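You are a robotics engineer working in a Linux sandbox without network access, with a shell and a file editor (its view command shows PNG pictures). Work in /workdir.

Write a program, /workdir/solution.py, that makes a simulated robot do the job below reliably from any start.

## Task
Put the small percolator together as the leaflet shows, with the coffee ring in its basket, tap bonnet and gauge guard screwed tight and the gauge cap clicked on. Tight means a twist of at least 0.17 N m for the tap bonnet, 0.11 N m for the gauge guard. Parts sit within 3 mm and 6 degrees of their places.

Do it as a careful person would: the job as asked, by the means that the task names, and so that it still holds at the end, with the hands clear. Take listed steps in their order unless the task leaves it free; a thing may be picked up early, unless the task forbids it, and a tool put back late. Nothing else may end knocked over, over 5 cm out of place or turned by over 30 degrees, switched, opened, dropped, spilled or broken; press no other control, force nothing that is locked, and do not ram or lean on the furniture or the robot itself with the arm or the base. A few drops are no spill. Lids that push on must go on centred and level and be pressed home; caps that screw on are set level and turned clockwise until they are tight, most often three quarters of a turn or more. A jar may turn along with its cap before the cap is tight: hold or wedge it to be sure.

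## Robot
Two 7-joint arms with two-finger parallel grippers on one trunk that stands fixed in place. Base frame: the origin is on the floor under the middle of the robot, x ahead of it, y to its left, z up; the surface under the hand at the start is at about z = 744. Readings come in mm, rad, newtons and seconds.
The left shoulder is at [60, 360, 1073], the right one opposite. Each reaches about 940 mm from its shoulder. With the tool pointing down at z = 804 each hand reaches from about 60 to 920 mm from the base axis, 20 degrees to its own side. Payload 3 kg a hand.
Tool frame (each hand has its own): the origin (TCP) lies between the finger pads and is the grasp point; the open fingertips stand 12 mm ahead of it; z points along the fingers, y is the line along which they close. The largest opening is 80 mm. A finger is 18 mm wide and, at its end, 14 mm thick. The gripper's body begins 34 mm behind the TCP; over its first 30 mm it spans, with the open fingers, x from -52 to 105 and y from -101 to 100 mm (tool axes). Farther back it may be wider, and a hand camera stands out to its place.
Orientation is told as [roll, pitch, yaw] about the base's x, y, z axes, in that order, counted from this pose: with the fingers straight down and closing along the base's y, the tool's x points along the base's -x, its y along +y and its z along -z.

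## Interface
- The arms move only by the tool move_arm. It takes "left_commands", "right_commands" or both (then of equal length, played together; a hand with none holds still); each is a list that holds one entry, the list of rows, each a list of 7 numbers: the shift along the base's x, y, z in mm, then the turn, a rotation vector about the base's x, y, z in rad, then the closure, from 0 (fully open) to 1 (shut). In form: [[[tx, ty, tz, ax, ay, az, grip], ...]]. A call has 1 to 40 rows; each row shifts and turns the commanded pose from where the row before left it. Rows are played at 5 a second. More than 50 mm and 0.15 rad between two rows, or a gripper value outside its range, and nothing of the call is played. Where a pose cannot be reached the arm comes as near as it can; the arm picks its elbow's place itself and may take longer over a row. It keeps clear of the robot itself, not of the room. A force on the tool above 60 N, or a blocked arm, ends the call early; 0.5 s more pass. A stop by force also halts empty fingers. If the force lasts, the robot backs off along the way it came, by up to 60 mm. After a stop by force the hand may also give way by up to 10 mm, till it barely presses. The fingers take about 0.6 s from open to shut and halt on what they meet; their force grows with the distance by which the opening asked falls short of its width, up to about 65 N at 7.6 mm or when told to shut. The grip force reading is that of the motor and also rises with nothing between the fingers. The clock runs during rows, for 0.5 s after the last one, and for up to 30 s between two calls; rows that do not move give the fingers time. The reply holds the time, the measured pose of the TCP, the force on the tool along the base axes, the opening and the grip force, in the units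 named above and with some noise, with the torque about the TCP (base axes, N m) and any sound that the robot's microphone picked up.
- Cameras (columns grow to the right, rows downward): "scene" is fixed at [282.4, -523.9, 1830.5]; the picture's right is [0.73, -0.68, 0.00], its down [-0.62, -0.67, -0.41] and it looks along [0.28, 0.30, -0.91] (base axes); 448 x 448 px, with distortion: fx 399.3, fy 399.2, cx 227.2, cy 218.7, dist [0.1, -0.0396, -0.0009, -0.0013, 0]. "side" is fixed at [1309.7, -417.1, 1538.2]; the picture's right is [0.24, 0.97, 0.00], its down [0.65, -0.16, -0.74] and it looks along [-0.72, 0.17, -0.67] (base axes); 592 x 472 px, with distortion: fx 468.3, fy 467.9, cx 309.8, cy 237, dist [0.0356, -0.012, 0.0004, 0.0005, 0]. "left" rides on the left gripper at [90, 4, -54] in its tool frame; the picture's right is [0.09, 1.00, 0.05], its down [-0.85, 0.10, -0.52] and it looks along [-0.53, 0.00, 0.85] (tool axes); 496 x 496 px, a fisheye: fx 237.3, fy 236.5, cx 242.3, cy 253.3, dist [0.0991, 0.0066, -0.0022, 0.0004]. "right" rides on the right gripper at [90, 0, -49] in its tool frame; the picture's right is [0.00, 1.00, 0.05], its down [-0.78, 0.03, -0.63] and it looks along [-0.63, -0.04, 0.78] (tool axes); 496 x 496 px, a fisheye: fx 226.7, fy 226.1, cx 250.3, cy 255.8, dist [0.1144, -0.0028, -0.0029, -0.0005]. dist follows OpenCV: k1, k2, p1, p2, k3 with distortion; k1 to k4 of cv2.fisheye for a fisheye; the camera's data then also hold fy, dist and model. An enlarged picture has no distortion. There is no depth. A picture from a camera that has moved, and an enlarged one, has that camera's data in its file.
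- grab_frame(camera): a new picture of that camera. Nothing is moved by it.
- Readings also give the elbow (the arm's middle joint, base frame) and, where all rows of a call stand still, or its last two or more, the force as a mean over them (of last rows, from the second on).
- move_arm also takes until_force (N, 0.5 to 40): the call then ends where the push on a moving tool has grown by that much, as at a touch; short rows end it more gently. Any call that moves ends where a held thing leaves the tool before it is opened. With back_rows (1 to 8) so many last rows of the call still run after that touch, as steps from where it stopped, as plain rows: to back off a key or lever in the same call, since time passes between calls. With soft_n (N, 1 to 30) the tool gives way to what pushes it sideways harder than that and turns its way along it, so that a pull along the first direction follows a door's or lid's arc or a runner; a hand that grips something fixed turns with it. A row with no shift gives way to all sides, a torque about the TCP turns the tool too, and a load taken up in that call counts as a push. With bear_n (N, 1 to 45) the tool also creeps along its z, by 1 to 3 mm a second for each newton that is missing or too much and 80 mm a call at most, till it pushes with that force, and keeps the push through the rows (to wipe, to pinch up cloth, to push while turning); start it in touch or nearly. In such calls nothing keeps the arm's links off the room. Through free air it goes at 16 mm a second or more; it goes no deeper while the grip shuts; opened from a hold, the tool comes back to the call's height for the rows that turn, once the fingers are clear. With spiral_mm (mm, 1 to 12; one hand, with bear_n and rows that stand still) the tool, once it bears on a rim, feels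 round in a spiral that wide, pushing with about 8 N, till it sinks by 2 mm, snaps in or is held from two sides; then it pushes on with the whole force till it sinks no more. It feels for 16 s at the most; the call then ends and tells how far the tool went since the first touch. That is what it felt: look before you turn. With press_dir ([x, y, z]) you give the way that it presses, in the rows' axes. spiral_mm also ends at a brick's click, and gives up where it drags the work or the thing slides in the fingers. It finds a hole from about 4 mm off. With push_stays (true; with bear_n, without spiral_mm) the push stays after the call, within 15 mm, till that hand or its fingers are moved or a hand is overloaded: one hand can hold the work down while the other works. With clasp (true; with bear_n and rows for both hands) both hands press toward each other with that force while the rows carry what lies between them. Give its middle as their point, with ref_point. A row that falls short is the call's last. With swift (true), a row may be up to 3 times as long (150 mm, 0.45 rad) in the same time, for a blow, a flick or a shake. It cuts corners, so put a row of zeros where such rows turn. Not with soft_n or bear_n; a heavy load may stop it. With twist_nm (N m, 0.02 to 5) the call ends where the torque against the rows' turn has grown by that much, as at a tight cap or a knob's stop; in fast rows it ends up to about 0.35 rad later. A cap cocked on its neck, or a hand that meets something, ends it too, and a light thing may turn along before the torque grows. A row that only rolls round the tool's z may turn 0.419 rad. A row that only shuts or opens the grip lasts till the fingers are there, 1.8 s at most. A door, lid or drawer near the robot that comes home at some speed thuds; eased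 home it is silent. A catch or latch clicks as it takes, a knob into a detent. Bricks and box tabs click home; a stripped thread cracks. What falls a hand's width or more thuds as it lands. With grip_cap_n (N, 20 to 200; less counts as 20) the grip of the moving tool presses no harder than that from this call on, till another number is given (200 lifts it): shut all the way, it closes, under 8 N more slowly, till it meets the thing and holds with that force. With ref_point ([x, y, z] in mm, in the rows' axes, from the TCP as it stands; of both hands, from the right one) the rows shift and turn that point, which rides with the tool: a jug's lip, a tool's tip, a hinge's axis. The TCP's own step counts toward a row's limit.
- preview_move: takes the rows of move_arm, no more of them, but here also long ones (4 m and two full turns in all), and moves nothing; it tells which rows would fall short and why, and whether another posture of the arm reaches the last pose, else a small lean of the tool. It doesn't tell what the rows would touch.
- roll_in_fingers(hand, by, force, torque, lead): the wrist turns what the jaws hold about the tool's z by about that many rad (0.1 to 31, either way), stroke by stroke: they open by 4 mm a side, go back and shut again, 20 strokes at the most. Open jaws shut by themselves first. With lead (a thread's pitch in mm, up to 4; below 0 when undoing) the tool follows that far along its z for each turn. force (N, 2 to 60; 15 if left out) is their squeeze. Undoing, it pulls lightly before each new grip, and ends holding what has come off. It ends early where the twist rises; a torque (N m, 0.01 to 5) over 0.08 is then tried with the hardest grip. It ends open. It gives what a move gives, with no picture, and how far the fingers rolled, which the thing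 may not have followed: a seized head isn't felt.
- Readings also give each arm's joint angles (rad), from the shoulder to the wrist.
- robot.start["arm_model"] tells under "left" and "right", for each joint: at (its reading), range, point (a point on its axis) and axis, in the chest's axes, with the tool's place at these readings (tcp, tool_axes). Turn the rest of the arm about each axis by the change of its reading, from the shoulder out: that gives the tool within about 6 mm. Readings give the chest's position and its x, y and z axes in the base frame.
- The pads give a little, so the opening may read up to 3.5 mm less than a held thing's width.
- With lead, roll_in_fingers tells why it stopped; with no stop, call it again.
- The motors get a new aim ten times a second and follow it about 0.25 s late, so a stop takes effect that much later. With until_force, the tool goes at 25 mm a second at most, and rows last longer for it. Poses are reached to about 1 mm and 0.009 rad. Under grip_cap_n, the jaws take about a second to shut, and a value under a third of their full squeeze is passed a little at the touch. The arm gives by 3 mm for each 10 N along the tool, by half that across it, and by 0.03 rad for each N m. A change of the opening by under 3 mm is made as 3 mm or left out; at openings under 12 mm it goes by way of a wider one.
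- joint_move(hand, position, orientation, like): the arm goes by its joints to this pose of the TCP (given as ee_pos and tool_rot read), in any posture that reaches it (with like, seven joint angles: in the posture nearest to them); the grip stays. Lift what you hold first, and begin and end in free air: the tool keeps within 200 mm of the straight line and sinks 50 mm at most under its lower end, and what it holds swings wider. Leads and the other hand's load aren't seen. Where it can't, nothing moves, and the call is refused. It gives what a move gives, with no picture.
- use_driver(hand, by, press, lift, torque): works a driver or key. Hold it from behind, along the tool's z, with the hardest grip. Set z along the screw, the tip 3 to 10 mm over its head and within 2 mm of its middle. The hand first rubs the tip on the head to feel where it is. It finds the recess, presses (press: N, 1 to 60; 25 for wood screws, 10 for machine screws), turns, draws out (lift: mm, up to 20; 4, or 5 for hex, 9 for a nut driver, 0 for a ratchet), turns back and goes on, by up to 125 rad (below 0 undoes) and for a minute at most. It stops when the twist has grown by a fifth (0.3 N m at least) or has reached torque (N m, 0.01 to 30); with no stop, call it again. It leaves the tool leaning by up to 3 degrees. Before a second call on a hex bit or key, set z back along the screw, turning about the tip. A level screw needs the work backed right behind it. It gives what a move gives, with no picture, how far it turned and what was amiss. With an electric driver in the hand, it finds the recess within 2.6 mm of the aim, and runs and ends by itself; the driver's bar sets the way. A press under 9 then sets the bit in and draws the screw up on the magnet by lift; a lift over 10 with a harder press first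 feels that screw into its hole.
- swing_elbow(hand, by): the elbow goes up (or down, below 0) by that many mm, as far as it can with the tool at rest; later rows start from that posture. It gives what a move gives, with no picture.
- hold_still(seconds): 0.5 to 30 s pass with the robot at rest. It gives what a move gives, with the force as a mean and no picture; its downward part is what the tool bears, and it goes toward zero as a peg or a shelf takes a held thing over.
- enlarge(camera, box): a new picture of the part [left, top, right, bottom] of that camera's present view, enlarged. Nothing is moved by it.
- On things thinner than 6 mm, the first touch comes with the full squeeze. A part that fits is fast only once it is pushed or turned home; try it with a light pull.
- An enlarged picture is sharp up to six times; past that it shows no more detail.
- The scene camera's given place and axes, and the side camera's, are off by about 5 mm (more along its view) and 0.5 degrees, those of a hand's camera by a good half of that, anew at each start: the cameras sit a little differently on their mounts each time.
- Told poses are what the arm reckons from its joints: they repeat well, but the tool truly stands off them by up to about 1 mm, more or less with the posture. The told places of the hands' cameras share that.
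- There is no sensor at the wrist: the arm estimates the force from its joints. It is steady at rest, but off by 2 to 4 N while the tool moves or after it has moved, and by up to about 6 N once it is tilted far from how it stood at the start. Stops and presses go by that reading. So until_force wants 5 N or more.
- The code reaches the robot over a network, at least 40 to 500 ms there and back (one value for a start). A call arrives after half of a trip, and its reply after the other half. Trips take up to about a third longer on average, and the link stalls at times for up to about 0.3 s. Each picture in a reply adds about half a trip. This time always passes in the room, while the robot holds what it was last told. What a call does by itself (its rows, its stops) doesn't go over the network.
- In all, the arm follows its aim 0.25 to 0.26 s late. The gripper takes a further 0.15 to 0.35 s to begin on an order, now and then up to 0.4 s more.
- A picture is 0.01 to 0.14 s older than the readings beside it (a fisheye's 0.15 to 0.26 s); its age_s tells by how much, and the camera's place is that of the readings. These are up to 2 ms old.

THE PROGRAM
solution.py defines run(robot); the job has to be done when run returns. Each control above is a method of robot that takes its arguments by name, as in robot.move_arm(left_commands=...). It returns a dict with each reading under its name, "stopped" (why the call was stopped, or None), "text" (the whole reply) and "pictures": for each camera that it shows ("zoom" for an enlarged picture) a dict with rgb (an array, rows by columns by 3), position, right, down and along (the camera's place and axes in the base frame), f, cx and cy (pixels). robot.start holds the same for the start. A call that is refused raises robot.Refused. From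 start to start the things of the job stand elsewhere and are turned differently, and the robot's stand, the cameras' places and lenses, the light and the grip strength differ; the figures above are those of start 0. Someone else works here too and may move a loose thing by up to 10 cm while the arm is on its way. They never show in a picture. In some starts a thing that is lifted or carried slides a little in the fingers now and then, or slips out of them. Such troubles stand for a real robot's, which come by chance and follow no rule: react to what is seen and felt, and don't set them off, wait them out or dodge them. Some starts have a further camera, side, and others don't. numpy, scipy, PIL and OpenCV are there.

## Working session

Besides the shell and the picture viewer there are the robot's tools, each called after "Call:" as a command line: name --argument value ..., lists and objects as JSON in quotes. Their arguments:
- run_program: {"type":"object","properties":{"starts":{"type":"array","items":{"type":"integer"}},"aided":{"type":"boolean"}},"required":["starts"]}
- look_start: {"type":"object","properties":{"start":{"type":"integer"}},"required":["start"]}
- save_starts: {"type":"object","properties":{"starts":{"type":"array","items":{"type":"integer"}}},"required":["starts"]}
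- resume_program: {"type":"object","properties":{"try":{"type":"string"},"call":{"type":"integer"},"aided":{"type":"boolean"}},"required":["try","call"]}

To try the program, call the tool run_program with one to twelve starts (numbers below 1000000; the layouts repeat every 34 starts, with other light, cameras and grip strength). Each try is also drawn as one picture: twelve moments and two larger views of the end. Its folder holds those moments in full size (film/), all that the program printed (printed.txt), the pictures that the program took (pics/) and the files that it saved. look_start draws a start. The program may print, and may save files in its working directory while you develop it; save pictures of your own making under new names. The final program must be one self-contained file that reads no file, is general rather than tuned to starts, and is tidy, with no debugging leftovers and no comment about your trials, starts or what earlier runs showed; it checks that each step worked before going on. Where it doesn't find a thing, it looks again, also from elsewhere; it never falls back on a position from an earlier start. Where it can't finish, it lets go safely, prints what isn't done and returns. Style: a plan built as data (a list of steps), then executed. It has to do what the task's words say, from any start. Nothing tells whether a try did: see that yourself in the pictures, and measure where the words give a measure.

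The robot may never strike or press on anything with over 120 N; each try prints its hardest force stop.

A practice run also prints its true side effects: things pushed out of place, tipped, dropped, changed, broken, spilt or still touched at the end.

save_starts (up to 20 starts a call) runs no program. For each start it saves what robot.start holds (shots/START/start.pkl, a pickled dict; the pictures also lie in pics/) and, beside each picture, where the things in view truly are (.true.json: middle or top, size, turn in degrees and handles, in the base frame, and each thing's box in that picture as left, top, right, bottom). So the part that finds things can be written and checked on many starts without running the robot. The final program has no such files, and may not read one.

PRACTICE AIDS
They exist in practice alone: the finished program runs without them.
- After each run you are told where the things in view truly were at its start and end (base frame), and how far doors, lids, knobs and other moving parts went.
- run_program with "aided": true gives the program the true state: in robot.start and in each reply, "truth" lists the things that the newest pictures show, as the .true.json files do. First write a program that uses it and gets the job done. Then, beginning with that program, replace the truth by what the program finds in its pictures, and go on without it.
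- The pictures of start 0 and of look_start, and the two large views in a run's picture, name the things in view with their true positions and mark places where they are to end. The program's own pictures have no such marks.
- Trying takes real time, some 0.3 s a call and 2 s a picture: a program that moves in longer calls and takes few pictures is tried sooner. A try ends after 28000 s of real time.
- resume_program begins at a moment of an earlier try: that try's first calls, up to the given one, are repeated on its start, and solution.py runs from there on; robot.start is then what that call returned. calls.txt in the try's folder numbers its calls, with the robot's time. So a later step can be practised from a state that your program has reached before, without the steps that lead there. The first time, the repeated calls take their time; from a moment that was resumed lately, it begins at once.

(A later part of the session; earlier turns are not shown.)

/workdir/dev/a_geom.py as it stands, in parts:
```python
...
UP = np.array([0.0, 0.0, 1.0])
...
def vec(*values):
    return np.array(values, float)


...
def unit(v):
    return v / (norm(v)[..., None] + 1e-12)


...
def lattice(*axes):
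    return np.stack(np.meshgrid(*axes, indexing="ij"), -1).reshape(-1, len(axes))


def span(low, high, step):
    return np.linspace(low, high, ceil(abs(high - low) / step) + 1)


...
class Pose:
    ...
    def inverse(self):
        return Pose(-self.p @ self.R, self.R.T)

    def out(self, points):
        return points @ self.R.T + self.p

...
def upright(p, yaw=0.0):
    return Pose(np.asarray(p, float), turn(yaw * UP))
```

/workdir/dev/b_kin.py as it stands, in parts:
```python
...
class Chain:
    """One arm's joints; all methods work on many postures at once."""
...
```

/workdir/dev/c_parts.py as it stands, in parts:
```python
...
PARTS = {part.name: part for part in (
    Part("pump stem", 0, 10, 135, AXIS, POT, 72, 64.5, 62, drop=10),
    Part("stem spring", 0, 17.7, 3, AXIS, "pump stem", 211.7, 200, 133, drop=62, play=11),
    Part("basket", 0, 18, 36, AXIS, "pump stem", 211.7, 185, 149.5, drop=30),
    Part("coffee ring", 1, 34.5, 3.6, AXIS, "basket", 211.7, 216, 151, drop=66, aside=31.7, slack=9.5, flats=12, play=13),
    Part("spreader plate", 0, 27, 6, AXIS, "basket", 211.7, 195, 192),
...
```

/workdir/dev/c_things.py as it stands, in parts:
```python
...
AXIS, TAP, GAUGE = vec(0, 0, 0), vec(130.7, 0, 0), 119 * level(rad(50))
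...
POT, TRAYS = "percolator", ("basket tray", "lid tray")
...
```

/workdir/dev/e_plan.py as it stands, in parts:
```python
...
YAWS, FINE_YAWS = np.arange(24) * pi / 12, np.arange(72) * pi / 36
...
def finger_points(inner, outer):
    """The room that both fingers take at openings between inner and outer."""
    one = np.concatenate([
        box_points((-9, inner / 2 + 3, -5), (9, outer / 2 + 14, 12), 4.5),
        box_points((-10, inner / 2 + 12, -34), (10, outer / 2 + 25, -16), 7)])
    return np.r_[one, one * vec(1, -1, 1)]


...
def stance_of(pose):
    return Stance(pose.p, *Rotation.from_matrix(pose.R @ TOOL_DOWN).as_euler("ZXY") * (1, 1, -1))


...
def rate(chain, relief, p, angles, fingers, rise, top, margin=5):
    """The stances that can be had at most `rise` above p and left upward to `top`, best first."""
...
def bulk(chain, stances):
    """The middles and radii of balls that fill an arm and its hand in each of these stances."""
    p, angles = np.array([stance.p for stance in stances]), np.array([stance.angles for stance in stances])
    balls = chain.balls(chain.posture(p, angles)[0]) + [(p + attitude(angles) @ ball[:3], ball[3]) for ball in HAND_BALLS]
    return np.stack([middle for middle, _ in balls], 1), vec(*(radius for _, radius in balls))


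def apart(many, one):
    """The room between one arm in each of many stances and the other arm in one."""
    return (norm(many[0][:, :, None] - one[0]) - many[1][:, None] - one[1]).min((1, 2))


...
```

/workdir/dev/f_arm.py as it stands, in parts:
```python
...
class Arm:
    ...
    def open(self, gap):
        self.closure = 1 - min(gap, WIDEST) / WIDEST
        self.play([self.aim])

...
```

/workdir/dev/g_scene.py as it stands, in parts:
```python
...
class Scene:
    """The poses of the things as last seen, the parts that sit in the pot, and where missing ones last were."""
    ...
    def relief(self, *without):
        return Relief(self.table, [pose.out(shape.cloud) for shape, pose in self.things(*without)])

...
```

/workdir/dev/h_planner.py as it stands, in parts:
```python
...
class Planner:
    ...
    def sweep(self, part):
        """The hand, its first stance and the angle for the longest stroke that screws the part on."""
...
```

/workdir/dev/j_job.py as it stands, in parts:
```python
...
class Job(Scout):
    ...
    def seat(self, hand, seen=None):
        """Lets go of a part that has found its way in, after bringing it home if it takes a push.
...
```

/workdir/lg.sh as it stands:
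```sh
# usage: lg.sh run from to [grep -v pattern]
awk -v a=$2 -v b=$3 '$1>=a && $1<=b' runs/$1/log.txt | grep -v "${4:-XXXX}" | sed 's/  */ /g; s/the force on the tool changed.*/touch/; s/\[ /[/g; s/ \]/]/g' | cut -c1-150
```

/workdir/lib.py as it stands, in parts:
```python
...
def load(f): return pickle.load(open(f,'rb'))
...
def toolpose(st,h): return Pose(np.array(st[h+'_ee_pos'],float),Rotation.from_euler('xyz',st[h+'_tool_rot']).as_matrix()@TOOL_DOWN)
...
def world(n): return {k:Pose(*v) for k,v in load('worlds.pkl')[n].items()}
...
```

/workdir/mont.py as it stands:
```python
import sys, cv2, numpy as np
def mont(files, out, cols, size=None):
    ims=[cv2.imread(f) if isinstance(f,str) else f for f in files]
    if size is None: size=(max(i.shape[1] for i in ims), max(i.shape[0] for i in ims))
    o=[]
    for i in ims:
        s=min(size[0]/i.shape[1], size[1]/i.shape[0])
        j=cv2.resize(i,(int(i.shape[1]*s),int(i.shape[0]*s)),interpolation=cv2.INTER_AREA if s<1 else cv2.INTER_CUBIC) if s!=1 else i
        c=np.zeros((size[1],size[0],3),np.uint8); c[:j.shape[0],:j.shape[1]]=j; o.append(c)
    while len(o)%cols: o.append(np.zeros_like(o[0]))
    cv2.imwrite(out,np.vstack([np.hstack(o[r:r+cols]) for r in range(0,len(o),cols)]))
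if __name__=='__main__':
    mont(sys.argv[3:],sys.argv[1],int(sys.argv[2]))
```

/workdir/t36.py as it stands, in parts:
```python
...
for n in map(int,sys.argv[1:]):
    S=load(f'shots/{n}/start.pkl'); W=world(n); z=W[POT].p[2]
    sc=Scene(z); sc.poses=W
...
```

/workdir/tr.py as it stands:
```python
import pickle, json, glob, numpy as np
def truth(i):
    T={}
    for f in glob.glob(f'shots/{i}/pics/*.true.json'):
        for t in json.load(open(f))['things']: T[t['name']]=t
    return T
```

```bash
cd /workdir && cp -r dev dev_old7 && cat > t38.py <<'EOF'
from lib import *
from types import SimpleNamespace as NS
for n in map(int,sys.argv[1:]):
    S=load(f'shots/{n}/start.pkl'); W=world(n); z=W[POT].p[2]
    sc=Scene(z); sc.poses=W
    H=[NS(chain=Chain(S,h),aim=toolpose(S,h),side=h,offset=lambda s:99,bracket=Pose(vec(90,0,-50)),part=None) for h in('left','right')]
    P=Planner(H,sc); o=[]
    for s in PARTS.values():
        W[s.name]=sc.seat(s,s.home); sc.seated.append(s.name)
        if not s.thread: continue
        h,st,sw=P.sweep(s); g=H[h is H[0]]
        o.append(f'| {s.name[:3]} {h.side[0]} t{np.degrees(st.tilt):.0f} sw{np.degrees(sw):.0f}')
        within=sc.seat(s,s.home).inverse()@st.pose
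        sts=[stance_of(sc.seat(s,s.home)@upright(AXIS,-y)@within) for y in span(0,sw,rad(5.01))]
        ang=lattice(YAWS,[0],np.radians([-20,0,20,35]))
        for r,hgt in ((0,46.5),(55,17)):
            p=np.tile(W[POT].out(-r*unit(s.seat)+(217.5+hgt+24)*UP),(len(ang),1))
            holds=rate(g.chain,sc.relief(),p,ang,finger_points(0,0),1,p[:,2]+60)
            if not holds: o.append('none'); continue
            B=bulk(g.chain,holds); d=np.array([apart(B,bulk(h.chain,[t])) for t in sts])
            w=np.array([d[i:i+4].min(0).max() for i in range(len(d)-3)])
            o.append(f'r{r}: all {d.min(0).max():.0f} first {w[0]:.0f} best {w.max():.0f}')
    print(n,W[POT].p[:2].round(),*o,flush=True)
EOF
export OMP_NUM_THREADS=1 OPENBLAS_NUM_THREADS=1; (python3 t38.py $(seq 0 16) > o1.txt 2>&1 &  python3 t38.py $(seq 17 33) > o2.txt 2>&1; wait); cat o1.txt o2.txt
```

```text
0 [ 697. -292.] | bon l t28 sw80 r0: all 103 first 103 best 122 r55: all 128 first 128 best 156 | gau r t15 sw80 none none
1 [ 698. -114.] | bon r t28 sw80 r0: all 51 first 59 best 116 r55: all 107 first 115 best 142 | gau r t15 sw80 r0: all 38 first 41 best 60 r55: all 83 first 86 best 112
2 [764. 111.] | bon r t28 sw80 r0: all 72 first 103 best 120 r55: all 84 first 115 best 116 | gau r t8 sw80 r0: all 29 first 30 best 52 r55: all 69 first 75 best 104
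3 [ 670. -298.] | bon l t28 sw80 r0: all 104 first 104 best 122 r55: all 129 first 129 best 156 | gau r t15 sw80 none none
4 [ 746. -119.] | bon r t22 sw55 r0: all 51 first 51 best 62 r55: all 105 first 106 best 111 | gau r t15 sw85 r0: all 33 first 37 best 54 r55: all 81 first 82 best 110
5 [ 617. -121.] | bon l t28 sw80 r0: all 104 first 104 best 122 r55: all 129 first 129 best 156 | gau r t15 sw80 r0: all 17 first 40 best 59 r55: all 23 first 80 best 81
6 [ 562. -116.] | bon l t28 sw80 r0: all 104 first 104 best 121 r55: all 129 first 129 best 156 | gau r t15 sw75 r0: all 39 first 40 best 60 r55: all 85 first 85 best 112
7 [ 745. -344.] | bon r t28 sw80 none none | gau r t15 sw80 none none
8 [627. -77.] | bon r t28 sw80 r0: all 91 first 93 best 122 r55: all 128 first 128 best 156 | gau r t15 sw75 r0: all 40 first 44 best 60 r55: all 86 first 90 best 112
9 [ 719. -349.] | bon r t28 sw85 none none | gau r t15 sw80 none none
10 [ 731. -182.] | bon r t28 sw75 r0: all -1 first 49 best 51 none | gau r t15 sw80 r0: all -23 first 33 best 34 r55: all -1 first 47 best 48
11 [ 671. -267.] | bon l t28 sw80 r0: all 103 first 105 best 122 r55: all 128 first 130 best 156 | gau r t15 sw80 r0: all -29 first 3 best 3 none
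12 [ 724. -105.] | bon r t28 sw80 r0: all 60 first 71 best 109 r55: all 94 first 106 best 121 | gau r t15 sw80 r0: all 39 first 39 best 60 r55: all 85 first 85 best 112
13 [ 664. -121.] | bon l t28 sw85 r0: all 101 first 101 best 122 r55: all 125 first 125 best 156 | gau r t15 sw80 r0: all 21 first 36 best 59 r55: all 35 first 81 best 90
14 [633.  26.] | bon r t28 sw75 r0: all 105 first 105 best 121 r55: all 131 first 134 best 156 | gau r t15 sw80 r0: all 38 first 38 best 60 r55: all 83 first 84 best 112
15 [788.  29.] | bon r t28 sw80 r0: all 54 first 91 best 91 r55: all 74 first 103 best 106 | gau r t15 sw80 r0: all 27 first 38 best 60 r55: all 62 first 84 best 109
16 [609. -84.] | bon l t22 sw75 r0: all 95 first 95 best 113 r55: all 123 first 126 best 149 | gau r t15 sw75 r0: all 41 first 44 best 60 r55: all 86 first 90 best 112
17 [ 741. -181.] | bon r t28 sw80 r0: all 4 first 52 best 55 none | gau r t15 sw80 r0: all -17 first 37 best 37 r55: all 6 first 51 best 51
18 [ 638. -109.] | bon l t28 sw80 r0: all 102 first 106 best 122 r55: all 127 first 132 best 156 | gau r t8 sw75 r0: all -7 first 33 best 42 r55: all 10 first 62 best 62
19 [ 705. -192.] | bon l t28 sw80 r0: all 103 first 103 best 122 r55: all 127 first 127 best 155 | gau r t15 sw75 r0: all -17 first 41 best 41 r55: all 3 first 53 best 53
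20 [ 674. -201.] | bon l t28 sw80 r0: all 103 first 103 best 122 r55: all 128 first 128 best 156 | gau r t15 sw80 r0: all -20 first 1 best 1 r55: all -14 first 20 best 23
21 [ 688. -136.] | bon l t28 sw80 r0: all 103 first 105 best 122 r55: all 128 first 130 best 156 | gau r t15 sw75 r0: all -17 first 38 best 38 r55: all 10 first 49 best 49
22 [ 815. -136.] | bon r t28 sw80 none none | gau r t15 sw80 none none
23 [ 671. -309.] | bon r t22 sw75 none none | gau r t15 sw80 none none
24 [750.  51.] | bon l t28 sw85 r0: all 59 first 59 best 107 r55: all 70 first 70 best 105 | gau r t15 sw85 r0: all 17 first 36 best 59 r55: all 43 first 81 best 101
25 [ 770. -268.] | bon r t28 sw60 none none | gau r t-15 sw80 none none
26 [ 689. -259.] | bon l t28 sw80 r0: all 103 first 103 best 122 r55: all 128 first 128 best 156 | gau r t15 sw75 r0: all -28 first -20 best -19 none
27 [ 765. -321.] | bon l t28 sw80 r0: all 102 first 102 best 122 r55: all 126 first 126 best 156 | gau r t15 sw75 none none
28 [654. -98.] | bon l t28 sw80 r0: all 102 first 102 best 122 r55: all 127 first 127 best 156 | gau r t15 sw80 r0: all 21 first 37 best 59 r55: all 35 first 82 best 91
29 [ 664. -366.] | bon r t22 sw75 none none | gau r t15 sw80 none none
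30 [ 738. -284.] | bon r t28 sw80 none none | gau r t15 sw80 none none
31 [ 664. -320.] | bon r t22 sw70 none none | gau r t15 sw75 none none
32 [563. -69.] | bon r t22 sw75 r0: all 86 first 97 best 102 r55: all 122 first 122 best 143 | gau r t15 sw80 r0: all 39 first 40 best 60 r55: all 85 first 85 best 112
33 [ 729. -140.] | bon r t28 sw85 r0: all 30 first 52 best 76 r55: all 35 first 41 best 86 | gau r t15 sw80 r0: all 10 first 43 best 59 r55: all 43 first 89 best 101
```

```bash
cd /workdir && sh lg.sh 048_start104 305 350 "refine\|suspect\|examine\|tray"; sed -n 325,350p runs/048_start104/calls.txt | tr '\n' ';'; python3 - <<'EOF'
import pickle
s=pickle.load(open('/workdir/runs/048_start104/states.pkl','rb'))
for k in list(s)[-4:]:
    print(k,s[k][0],[ (h[4].get('left_joint angles'),h[4].get('left_elbow')) for h in s[k][5][:1]])
print(s[k][1]['arm_model']['left']['range'])
EOF
```

```text
 307 504 plan left direct [-45. 0. 22.] [0. 0. 22.] 4.38
 309 509 at bonnet m 0.57 s 0.89 d [0.1 -0. -0.] lean 0.0 err [-0.1 -0.8 0.3] #154
 310 512 shut gap 32.5 miss [0.18 -0.28 -0.]
 311 512 held bonnet m 0.46 s 0.84 d [-0.3 -0.1 0.1] lean 0.3 err [0.5 -0.3 0.4] #155
 312 516 travel left [631.82 91.59 924.49] [-0. -0. 22.]
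 320 528 held bonnet m 0.59 s 0.96 d [-0.3 -0. -0.1] lean 0.5 err [-1. -0.7 -0.2] #156
 322 528 pot percolator m 0.59 s 0.86 d [-0.1 0. 0.2] lean 0.0 err [-2. -0.5 1.6] #157
 322 528 travel left [631.97 91.66 882.79] [0. 0. 22.]
 324 530 held bonnet m 0.56 s 0.96 d [-0. 0. 0.] lean 0.2 err [-0.5 -1.2 0.1] #158
 324 530 pot percolator m 0.60 s 0.75 d [0.5 -0. -0.7] lean 0.0 err [-1.6 -0.5 0.9] #159
 325 536 > move_arm stopped in row 21 (left hand): touch
 325 536 lowered to 92.98 floor 90.9 off [0.06 0.73] F [-0.2 -0.6 0.8]
 326 536 held bonnet m 0.48 s 0.96 d [0. 0. 0.] lean 0.7 err [-0.5 -0.7 0.] #160
 326 536 TRUE [0.89 -1.14 94.] tilt 0 yaw 135.0 pot [764.15 112.46 735.] -81.0
 329 540 trails 0.72 bonnet m 0.03 s 0.95 d [1.3 1.7 0.5] lean 1.0 err [0.4 1.4 60.9] #161
 330 540 pot percolator m 0.63 s 0.48 d [-0.1 0.8 -0.1] lean 0.0 err [-1.7 0.4 0.8] #162
 330 540 inspect bonnet m 0.76 s 1.00 d [0.4 -0. -0.3] lean 0.4 err [-0.3 -0.6 -0.] #163
 330 540 off [-0.4 0.08 -0.08] 0.4
 330 540 TRUE [0.89 -1.14 94.] tilt 0 yaw 135.0 pot [764.15 112.46 735.] -81.0
 330 540 STEP screw bonnet 0.17
 331 544 travel left [632.3 91.14 923.78] [50. 0. 28.]
 337 552 centre bonnet m 0.73 s 1.00 d [0.2 -0.6 0.1] lean 0.0 err [-0.5 -0.6 0.1] #164
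 337 552 TRUE [0.89 -1.14 94.] tilt 0 yaw 135.0 pot [764.15 112.46 735.] -81.0
 338 555 TROUBLE the hand met something over the bonnet
 339 557 travel left [783.16 193.51 1101.23] [75. 0. 0.]
 345 565 level 0.39 56 percolator m 0.11 s 1.00 d [0. 0. 0.] lean 0.0 err [-1.2 4.8 0.8] #165
 345 565 travel left [693.81 -4.92 1101.23] [60. 0. 0.]
325 536.4 s move_arm;326 536.9 s enlarge;327 538.5 s move_arm;328 540.5 s move_arm;329 541.0 s enlarge;330 541.5 s enlarge;331 543.5 s move_arm;332 544.9 s swing_elbow;333 546.5 s move_arm;334 547.7 s swing_elbow;335 549.2 s move_arm;336 551.9 s move_arm;337 552.4 s enlarge;338 555.3 s move_arm;339 556.9 s move_arm;340 558.1 s swing_elbow;341 559.9 s move_arm;342 561.7 s swing_elbow;343 563.2 s move_arm;344 564.6 s move_arm;345 565.1 s enlarge;346 566.9 s swing_elbow;347 568.5 s move_arm;348 569.5 s swing_elbow;349 570.6 s move_arm;350 571.8 s swing_elbow;('plumb', 'seat cup') 253 [([2.52, -0.827, -2.058, 2.075, -1.614, 0.628, 1.25], [313.0, 451.1, 1258.0])]
('fit', 'tap spring') 259 [([2.697, -0.651, -2.105, 1.78, -0.627, 1.087, 0.557], [294.0, 393.0, 1299.1])]
('fit', 'bonnet') 295 [([2.627, -0.817, -2.054, 2.0, -1.426, 0.901, 1.635], [319.2, 423.0, 1261.2])]
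('screw', 'bonnet') 330 [([2.548, -0.73, -2.016, 2.049, -1.332, 0.775, 1.326], [298.0, 431.0, 1285.0])]
[[-2.86234, 2.86234], [-1.72788, 1.72788], [-2.86234, 2.86234], [0.10472, 3.03687], [-2.86234, 2.86234], [-0.57596, 3.12414], [-3.64774, 2.07694]]
```

View /workdir/runs/048_start104/film.png

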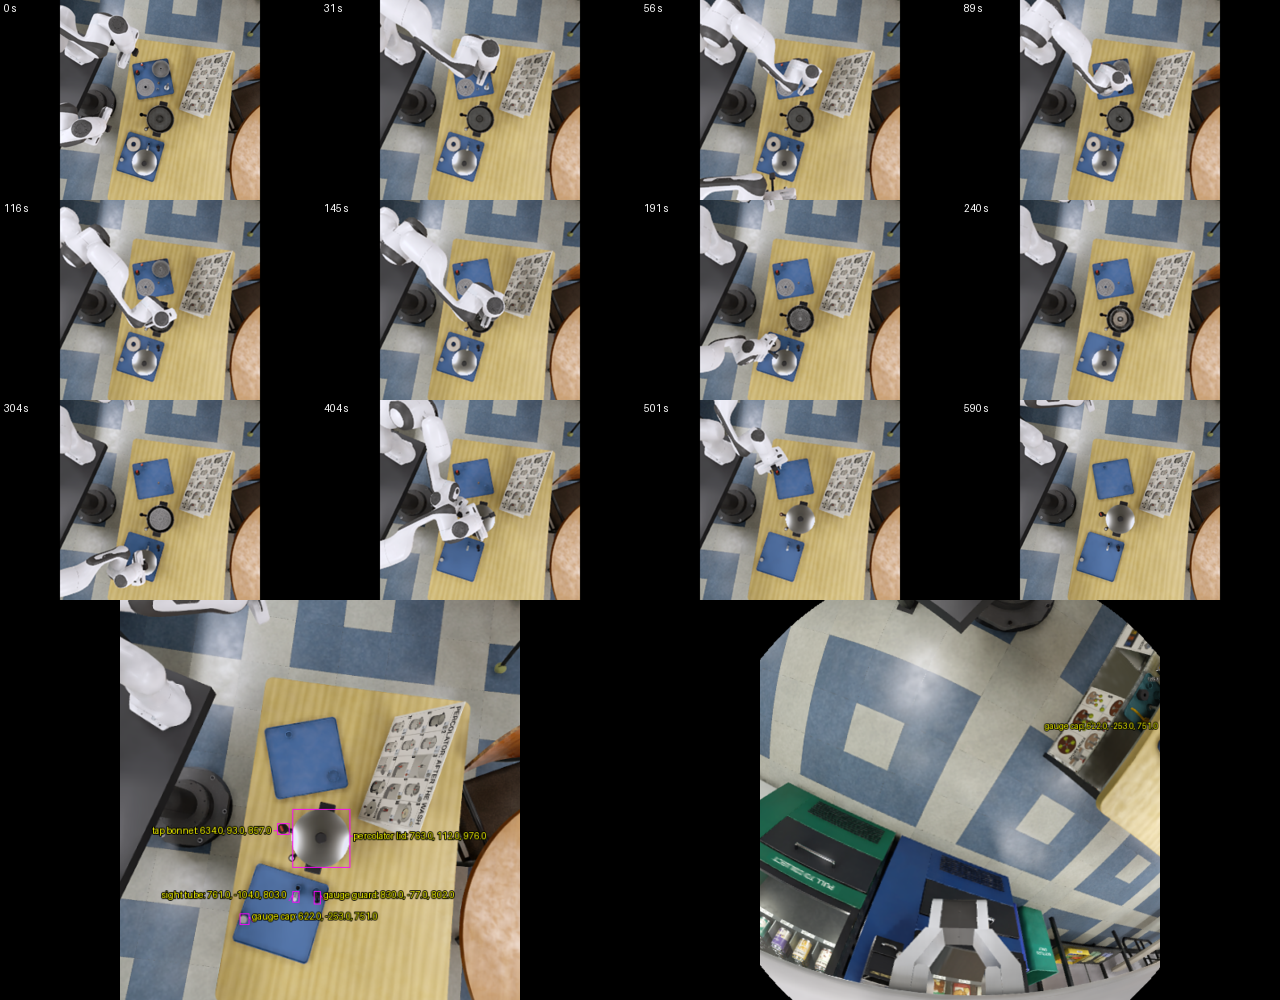

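```bash
cd /workdir && python3 - <<'EOF'
import pickle,glob,numpy as np
np.set_printoptions(precision=2,suppress=True)
for f in sorted(glob.glob('runs/04[0-9]*/states.pkl')):
    s=pickle.load(open(f,'rb')); o=[]
    for k in s:
        for side,h in zip(('left','right'),s[k][5]):
            q=np.array(h[4][side+'_joint angles'])
            if abs(q[2])>0.8: o.append(f'{k[-1][:6]}:{side[0]} {q[:3]}')
    if o: print(f.split('/')[1],len(o),o[:2],o[-1])
s=pickle.load(open('runs/048_start104/states.pkl','rb'))
for k in s: print(k,s[k][0],s[k][5][0][4]['left_joint angles'],s[k][5][0][4]['left_ee_pos'])
for n in range(34):
    S=pickle.load(open(f'shots/{n}/start.pkl','rb'))
    if max(abs(S[h+'_joint angles'][2]) for h in ('left','right'))>0.3: print(n,S['left_joint angles'],S['right_joint angles'])
EOF
```

```text
040_start18 1 ['spread:r [-0.37  0.14  0.84]'] spread:r [-0.37  0.14  0.84]
040_start23 2 ['seat c:r [ 1.16  0.24 -1.09]', 'tap sp:r [ 1.36 -0.04 -1.19]'] tap sp:r [ 1.36 -0.04 -1.19]
040_start24 1 ['gauge :l [ 1.34  0.43 -0.86]'] gauge :l [ 1.34  0.43 -0.86]
040_start32 1 ['bonnet:l [ 1.77  0.44 -0.84]'] bonnet:l [ 1.77  0.44 -0.84]
042_start40 5 ['bonnet:l [-0.94 -0.65  1.91]', 'gauge :l [-0.84 -0.92  1.78]'] gauge :l [-2.61  1.17  2.1 ]
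048_start104 4 ['seat c:l [ 2.52 -0.83 -2.06]', 'tap sp:l [ 2.7  -0.65 -2.1 ]'] bonnet:l [ 2.55 -0.73 -2.02]
048_start105 1 ['bonnet:l [0.06 0.92 0.89]'] bonnet:l [0.06 0.92 0.89]
048_start106 1 ['gauge :r [-0.92  0.64  1.07]'] gauge :r [-0.92  0.64  1.07]
('survey',) 0 [-0.082, -0.431, 0.028, 2.496, 0.012, 1.077, -0.065] [467.7, 381.3, 1078.0]
('fit', 'pump stem') 30 [-0.065, 0.239, 0.045, 1.754, -0.012, 1.152, -0.017] [686.4, 374.3, 1071.5]
('fit', 'stem spring') 53 [0.243, 0.735, 0.145, 1.225, -0.106, 1.194, 0.127] [763.3, 111.0, 978.3]
('fit', 'basket') 77 [0.195, 0.738, 0.208, 1.271, -0.15, 1.145, -0.372] [761.4, 111.8, 962.4]
('fit', 'coffee ring') 102 [0.284, 0.724, 0.082, 1.285, -0.066, 1.121, 0.367] [761.9, 111.0, 961.9]
('fit', 'spreader plate') 144 [-0.367, -0.494, -0.445, 2.519, -0.234, 1.093, 0.195] [325.1, 661.0, 1071.5]
('fit', 'lid') 173 [0.223, 0.737, 0.171, 1.237, -0.127, 1.176, 0.141] [763.7, 111.9, 974.1]
('fit', 'seat cup') 202 [-0.457, -0.48, -0.365, 2.525, -0.19, 1.079, 0.154] [323.9, 661.3, 1070.9]
('plumb', 'seat cup') 253 [2.52, -0.827, -2.058, 2.075, -1.614, 0.628, 1.25] [633.0, 90.8, 882.5]
('fit', 'tap spring') 259 [2.697, -0.651, -2.105, 1.78, -0.627, 1.087, 0.557] [642.3, 91.7, 971.5]
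('fit', 'bonnet') 295 [2.627, -0.817, -2.054, 2.0, -1.426, 0.901, 1.635] [633.3, 91.7, 879.8]
('screw', 'bonnet') 330 [2.548, -0.73, -2.016, 2.049, -1.332, 0.775, 1.326] [632.1, 92.8, 915.7]
```

```bash
cd /workdir && sh lg.sh 048_start111 36 130 "refine\|suspect\|tray"; cat runs/048_start111/printed.txt
```

```text
 36 34 examine coffee ring m 0.63 s 0.79 d [0.8 0.4 -0.9] lean 0.0 err [-1.6 2.4 -0.5] #28
 37 34 examine gauge cap m 0.61 s 1.00 d [1.4 0.1 -0.1] lean 0.0 err [-0.7 1.9 0.2] #29
 37 34 STEP fit pump stem
 37 34 plan right direct [15. 0. 0.] [15. 0. -0.] 3.81
 40 50 travel right [732.43 -143.09 918.92] [15. 0. 0.]
 43 56 plan right direct [15. 0. 0.] [15. 0. -0.] 0.36
 45 60 at pump stem m 0.61 s 0.67 d [-0.4 -0.1 0.4] lean 0.0 err [0.5 0. -0.9] #32
 46 63 shut gap 9.0 miss [-0.71 -0.92 -0.]
 47 63 held pump stem m 0.66 s 0.81 d [0.1 -0.3 0.] lean 0.5 err [0.7 0.2 -0.8] #33
 48 65 > move_arm stopped in row 4 (right hand): the held thing left the tool; the commanded pose is now the measured one
 48 65 TROUBLE the right arm was held up on its way (stopped in row 4 (right hand): the held thing left the tool; the commanded pose is now the measur
 50 67 FIND pump stem [732. -140.9 914.7] 180.0
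 50 67 travel right [812.51 -183.46 969.48] [-30. 0. 0.]
 53 70 examine pump stem m 0.67 s 1.00 d [0. 0.6 -0.5] lean 0.0 err [-0.8 1.1 -0.1] #34
 53 70 plan right direct [-45. 0. 0.] [-45. 0. -0.] 3.31
 54 73 travel right [729.23 -141.91 919.94] [-45. 0. 0.]
 57 75 plan right direct [-45. 0. 0.] [-45. 0. -0.] 0.36
 59 79 at pump stem m 0.65 s 0.82 d [0.4 -0. -0.4] lean 0.0 err [0. 0.5 -1.1] #37
 60 82 shut gap 9.0 miss [-0.53 0.36 -0.]
 61 82 held pump stem m 0.63 s 0.81 d [0.7 0.1 0.3] lean 0.3 err [-0.4 -0.4 -0.7] #38
 62 84 travel right [718.18 -348.16 1003.6] [-45. 0. -0.]
 63 85 > move_arm stopped in row 5 (right hand): the held thing left the tool; the commanded pose is now the measured one heard: thud
 63 85 TROUBLE the right arm was held up on its way (stopped in row 5 (right hand): the held thing left the tool; the commanded pose is now the measur
 64 86 FIND pump stem [728.8 -167.8 1084.7] 180.0
 64 86 travel right [809.31 -210.36 969.48] [-30. 0. 0.]
 67 89 examine pump stem m 0.17 s 0.98 d [1. -2.7 -0.] lean 0.0 err [88.2 51.2 65.4] #39
 68 89 examine pump stem m 0.05 s 0.60 d [-0.6 2.8 0.] lean 0.0 err [-0.3 36.9 65.3] #40
 69 89 examine pump stem m 0.20 s 0.91 d [3.2 0.6 0.1] lean 94.3 err [85.2 89.7 3.6] #41
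 70 89 examine pump stem m 0.33 s 0.83 d [-0.3 -0.9 -0.4] lean 98.6 err [65.5 165.6 2.9] #42
 71 89 examine pump stem m 0.12 s 0.73 d [-4.1 -1.8 0.3] lean 93.6 err [-32.9 -37.9 -0.3] #43
 71 89 travel right [631.89 -107.92 1069.48] [-30. 0. 0.]
 74 94 examine pump stem m 0.12 s 0.99 d [0.7 2.4 0.] lean 0.0 err [-204.4 104.9 61.3] #44
 75 94 examine pump stem m 0.43 s 0.98 d [2.5 2.8 -0.4] lean 96.8 err [-1.1 1. -1.1] #45
 76 94 examine pump stem m 0.12 s 0.85 d [-1.5 -0.3 -0.2] lean 93.5 err [32.6 67.2 3.3] #46
 77 94 examine pump stem m 0.20 s 1.00 d [0.8 -0.5 -0.3] lean 96.7 err [-72.8 59.9 3.] #47
 85 94 examine pump stem m 0.07 s 0.72 d [-0.1 1.6 0.1] lean 0.0 err [-49.7 -280. 65.5] #48
 86 94 examine pump stem m 0.40 s 1.00 d [0.2 -0.5 -0.1] lean 97.2 err [-1.2 1. -0.9] #49
 87 94 examine pump stem m 0.43 s 1.00 d [0.3 0.8 0.3] lean 97.5 err [-1.1 1.2 -0.5] #50
 87 94 travel right [598.59 -239.05 969.48] [30. 0. 0.]
 90 105 examine pump stem m 0.19 s 1.00 d [0.4 -0.9 0.] lean 97.0 err [-84.2 20.9 -0.5] #51
 91 105 examine pump stem m 0.18 s 1.00 d [0. 0.1 0.] lean 95.9 err [-70. 34.7 3.4] #52
 92 105 examine pump stem m 0.14 s 0.92 d [1.2 0.8 0.2] lean 95.2 err [29.7 14.8 -0.1] #53
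 92 105 travel right [424.56 -102.71 1069.48] [15. 0. 0.]
 95 110 examine pump stem m 0.11 s 0.89 d [2. -0.3 0.] lean 0.0 err [-127. 50.7 65.3] #54
 96 110 examine pump stem m 0.06 s 1.00 d [5.1 1.7 -0.] lean 0.0 err [-144.9 379.1 61.3] #55
 97 110 examine pump stem m 0.09 s 1.00 d [6.5 1.4 0.2] lean 0.0 err [76.1 481.8 61.4] #56
 98 110 examine pump stem m 0.21 s 0.80 d [1.6 3.9 0.3] lean 96.0 err [113.6 14. -0.7] #57
 99 110 examine pump stem m 0.23 s 1.00 d [3.5 -0.6 0.] lean 89.5 err [-272. 71.7 -0.4] #58
 100 110 examine pump stem m 0.21 s 1.00 d [2.1 2.5 0.5] lean 98.4 err [108.5 14.5 4.] #59
 108 110 examine pump stem m 0.11 s 0.90 d [0.1 0. -0.] lean 0.0 err [-128.3 51.9 65.2] #60
 109 110 examine pump stem m 0.08 s 0.90 d [1.1 -0.6 -0.1] lean 0.0 err [-127.2 51.3 65.2] #61
 110 110 examine pump stem m 0.09 s 0.90 d [1.8 -0.5 -0.1] lean 0.0 err [-126.6 51.4 65.2] #62
 111 110 examine pump stem m 0.30 s 0.94 d [-0.7 0.4 0.7] lean 93.4 err [76.3 89.8 4.] #63
 112 110 examine pump stem m 0.21 s 1.00 d [1. -0.8 0.5] lean 94.5 err [-25.9 99.6 3.8] #64
 113 110 examine pump stem m 0.40 s 0.54 d [-0.4 1.2 -0.1] lean 106.7 err [257.8 73.6 -0.4] #65
 113 110 travel right [711.66 -359.15 1069.48] [75. 0. 0.]
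 116 124 examine pump stem m 0.18 s 0.80 d [-0.8 2. 0.1] lean 0.0 err [-227.2 -28.1 61.4] #66
 117 124 examine pump stem m 0.15 s 0.77 d [-2.7 2.1 0.] lean 0.0 err [13.3 -214.2 61.3] #67
 118 124 examine pump stem m 0.16 s 0.87 d [3.9 3.4 0.1] lean 0.0 err [287.9 124.8 61.4] #68
 119 124 examine pump stem m 0.19 s 0.86 d [-1.5 0.3 0.1] lean 89.8 err [-267.2 -85. -0.5] #69
 127 124 examine pump stem m 0.17 s 0.81 d [-0.5 0.6 0.] lean 0.0 err [-225.6 -16.3 61.3] #70
 128 124 examine pump stem m 0.19 s 0.28 d [0.9 2.3 -0.1] lean 0.0 err [-33.9 -333.9 65.2] #71
 129 124 examine pump stem m 0.08 s 0.83 d [-0.1 0.7 0.2] lean 90.0 err [-270.7 -81.8 -0.4] #72
 130 124 examine pump stem m 0.16 s 1.00 d [3. 1.8 0.5] lean 97.4 err [245.2 196.7 0.4] #73
Stopped: the pump stem was not found. Not done: fit pump stem, fit stem spring, fit basket, fit coffee ring, fit spreader plate, fit lid, fit seat cup, plumb seat cup, fit tap spring, fit bonnet, screw bonnet, fit gauge guard, screw gauge guard, fit sight tube, fit gauge cap
```

View /workdir/runs/048_start111/film.png

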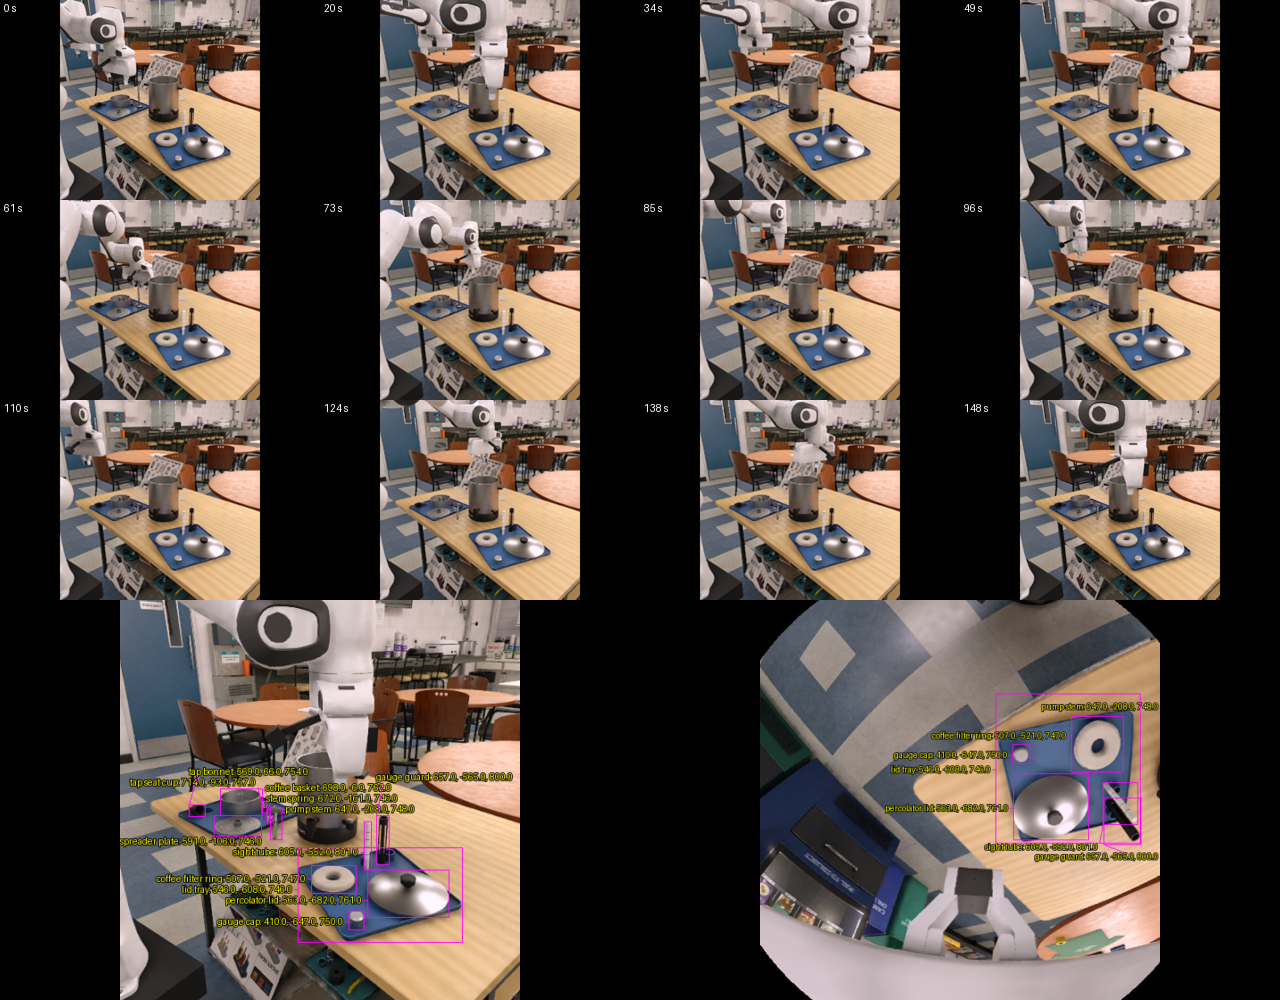

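```bash
cd /workdir && export OMP_NUM_THREADS=1 OPENBLAS_NUM_THREADS=1; COLS=3 SIZE=400 CROP=30 python3 dbg.py 048_start111:45,45b,50,65,65b,42
```

```text
(no output)
```

View /workdir/v/dbg.png

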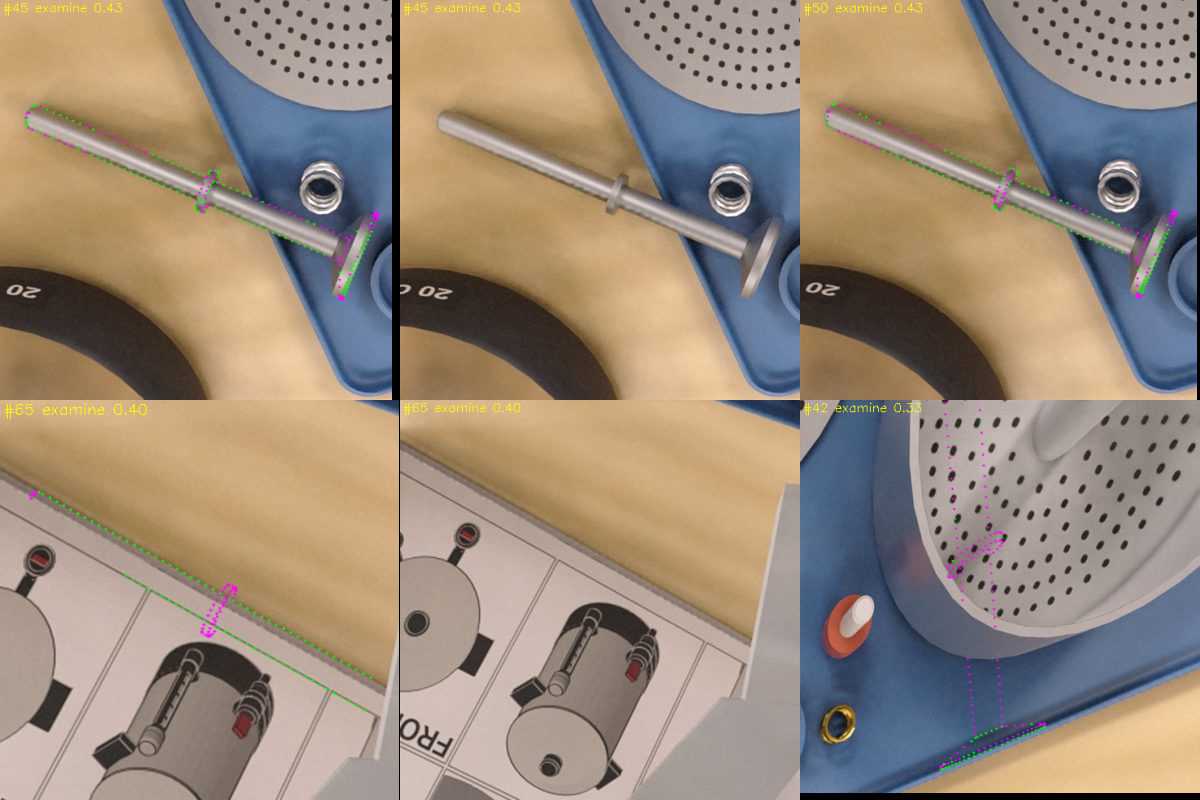

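```bash
cd /workdir && for d in runs/0[2-4]*; do [ -f $d/log.txt ] && awk -v d=${d#runs/} '/STEP/{s=$5 $6} /> move_arm.*held thing left/{t=($0~/thud/)?"thud":"-"; printf "%s %s@%s %s; ", d, s, $1, t; n++} END{if(n)print ""}' $d/log.txt; done; cat dev/x1.py; echo ----; cat dev/x2.py; cat rs.py
```

```text
032_start39 basket@127 -; 032_start39 coffeering@181 -; 032_start39 coffeering@277 -; 032_start39 coffeering@375 -; 032_start39 coffeering@479 -; 032_start39 coffeering@565 -; 032_start39 coffeering@699 -; 032_start39 coffeering@802 -; 032_start39 coffeering@907 -; 032_start39 coffeering@1012 -; 
033_start39 @21 -; 033_start39 @28 -; 033_start39 @35 -; 033_start39 @42 -; 033_start39 @49 -; 033_start39 @56 -; 033_start39 @63 -; 033_start39 @70 -; 
034_start39 @90 -; 034_start39 @125 -; 034_start39 @160 -; 034_start39 @167 -; 
034_start93 @274 -; 034_start93 @281 -; 
035_start10 gaugecap@636 -; 
035_start25 bonnet@317 -; 
035_start93 spreaderplate@188 -; 035_start93 spreaderplate@206 thud; 
042_start35 gaugeguard@452 -; 
042_start40 bonnet@326 -; 
042_start50 lid@200 -; 
042_start66 spreaderplate@187 -; 
047_start102 lid@204 -; 
048_start111 pumpstem@48 -; 048_start111 pumpstem@63 thud; 
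048_start114 basket@101 -; 

def twist_in(self, hand):
    part, foot, (low, high) = hand.part, (hand.pose @ hand.held).p, self.planner.leeway(hand)
    within = hand.aim.shifted(-foot)
    D.log("leeway", low, high, "aim-pose", hand.aim.p - hand.pose.p)
    hand.shut(65)
    yaw = 0
    for k in range(24):
        now = (hand.pose @ hand.held).p
        goal = (high, low)[k % 2]
        hand.play([upright(vec(*foot[:2], now[2] - 5), a) @ within for a in span(yaw, goal, 0.135)[1:]])
        yaw = goal
        D.log("  X", k, "z", (hand.pose @ hand.held).p[2] - self.scene.poses[POT].p[2], "F", hand.reading("ft_force"), "T", hand.reading("ft_torque"), "gap", hand.gap)
        if k < 4 or k > 21 or k in (10, 11):
            hand.zoom((hand.pose @ hand.held).out(part.shape.cloud), 20); D.truly(part)
    raise DeadEnd("x")
Job.twist_in = twist_in
Job.withdraw = lambda self: None
----

def run(robot):
    import pickle
    e = Exp(robot); out = {}; rng = np.random.default_rng(int(abs(e.z0 * 7 + e.world["percolator"].p[0])))
    def st(arm): return {k: v for k, v in arm.reply.items() if k not in ("pictures", "text", "truth", "arm_model")}
    def frame(arm, name):
        r = robot.grab_frame(camera=arm.side); out[name] = (r["pictures"][arm.side], st(arm), r["truth"], arm.side)
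        e.T.update({t["name"]: t for t in r["truth"]}); e.world.update(world_of(e.T)); return out[name][0]
    def zoom(arm, c, pts, name, m=0):
        u = project(c, pts); lo, hi = u.min(0), u.max(0); h = (hi - lo).max() * m
        box = [int(v) for v in np.clip([*(lo - h), *(hi + h)], 0, 496)]
        try: r = robot.enlarge(camera=arm.side, box=box)
        except robot.Refused as x: return log("refused", name, x)
        out[name] = (r["pictures"]["zoom"], st(arm), list(e.T.values()), arm.side)
    for h, arm in e.arms.items():
        c = frame(arm, h + "_0")
        for sg in (1, -1):
            zoom(arm, c, arm.pose.out(np.array([[x, sg * y, z] for x in (-12, 14) for y, z in ((36, 16), (58, 16), (40, -34), (72, -34))])), f"{h}_fin{sg}")
    for h in ("left", "right"):
        arm = e.arms[h]; e.park(e.arms["left" if h == "right" else "right"])
        names = [n for n in TRUE if (n in ("coffee ring", "lid", "gauge guard", "sight tube", "gauge cap")) == (h == "right")]
        for n in names + ["tap", "gauge", "axis", "basket tray" if h == "left" else "lid tray"]:
          for k, tilts in enumerate(([25, 18], [0, -10])):
            pot = e.world["percolator"]; cl = SHAPES["percolator"].cloud
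            if n in SHAPES:
                if n not in e.world: continue
                pts = e.world[n].out(SHAPES[n].cloud)
                if n.endswith("tray"): pts = e.world[n].out(SHAPES[n].pieces[-1 - k].at.out(SHAPES[n].pieces[-1 - k].cloud() * (2.5, 2.5, 1)))
            elif n == "axis": pts = pot.out(cl[cl[:, 2] > 180])
            else: pts = pot.out(cl[norm((cl - (TAP if n == "tap" else GAUGE))[:, :2]) < 30])
            top = vec(*pts.mean(0)[:2], pts[:, 2].max() + (70 if n == "axis" else 30))
            yaw, tilt = lattice(YAWS, np.radians(tilts)).T
            ss = rate(arm.chain, e.P.relief(), np.tile(top, (len(yaw), 1)), yaw, tilt, finger_points(70, 90) + 20 * UP, 40, top[2] + 60)
            if not ss: continue
            s = ss[rng.integers(min(len(ss), 6))]
            try: e.travel(arm, s, finger_points(0, 80))
            except Trouble as t: log(n, t); continue
            c = frame(arm, f"{h}:{n}:{k}:f"); zoom(arm, c, pts, f"{h}:{n}:{k}:z", 0.15)
            if n == "axis": zoom(arm, c, pot.out(cl[(norm(cl[:, :2]) < 30) & (cl[:, 2] > 50)]), f"{h}:well:{k}:z", 0.2)
    pickle.dump(out, open("views.pkl", "wb"))
# usage: rs.py run action part [count] -> builds a solution that resumes at that step
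import sys,pickle,base64,os
S=pickle.load(open(f'runs/{sys.argv[1]}/states.pkl','rb')); key=[k for k in S if k[0]==sys.argv[2] and sys.argv[3] in k[-1]][0]
n=int(sys.argv[4]) if len(sys.argv)>4 else 20
open('dev/xr.py','w').write(f'''
import base64
STATE = pickle.loads(base64.b64decode({base64.b64encode(pickle.dumps(S[key]))!r}))
PLAN = PLAN[[step[:2] for step in PLAN].index({key!r}) - {os.environ.get('BACK',0)}:][:{n}]
def _init(self, robot):
    D.calls, st, table, poses, seated, hands = STATE
    for pic in st["pictures"].values(): pic["rgb"] = np.zeros((496, 496, 3), np.uint8)
    robot.start = {{**st, **hands[0][4], **hands[1][4]}}
    Scout.__init__(self, robot); self.turned = dict.fromkeys(PARTS, 0.0)
    self.scene.table, self.scene.poses, self.scene.seated = table, {{k: Pose(*v) for k, v in poses.items()}}, seated
    for h, (b, m, a, c, r) in zip(self.hands, hands): h.bracket, h.mount, h.aim, h.closure = Pose(*b), Pose(*m), Pose(*a), c
Job.__init__ = _init
''')
os.system('sh mk.sh xr.py'); print('call',S[key][0])
```

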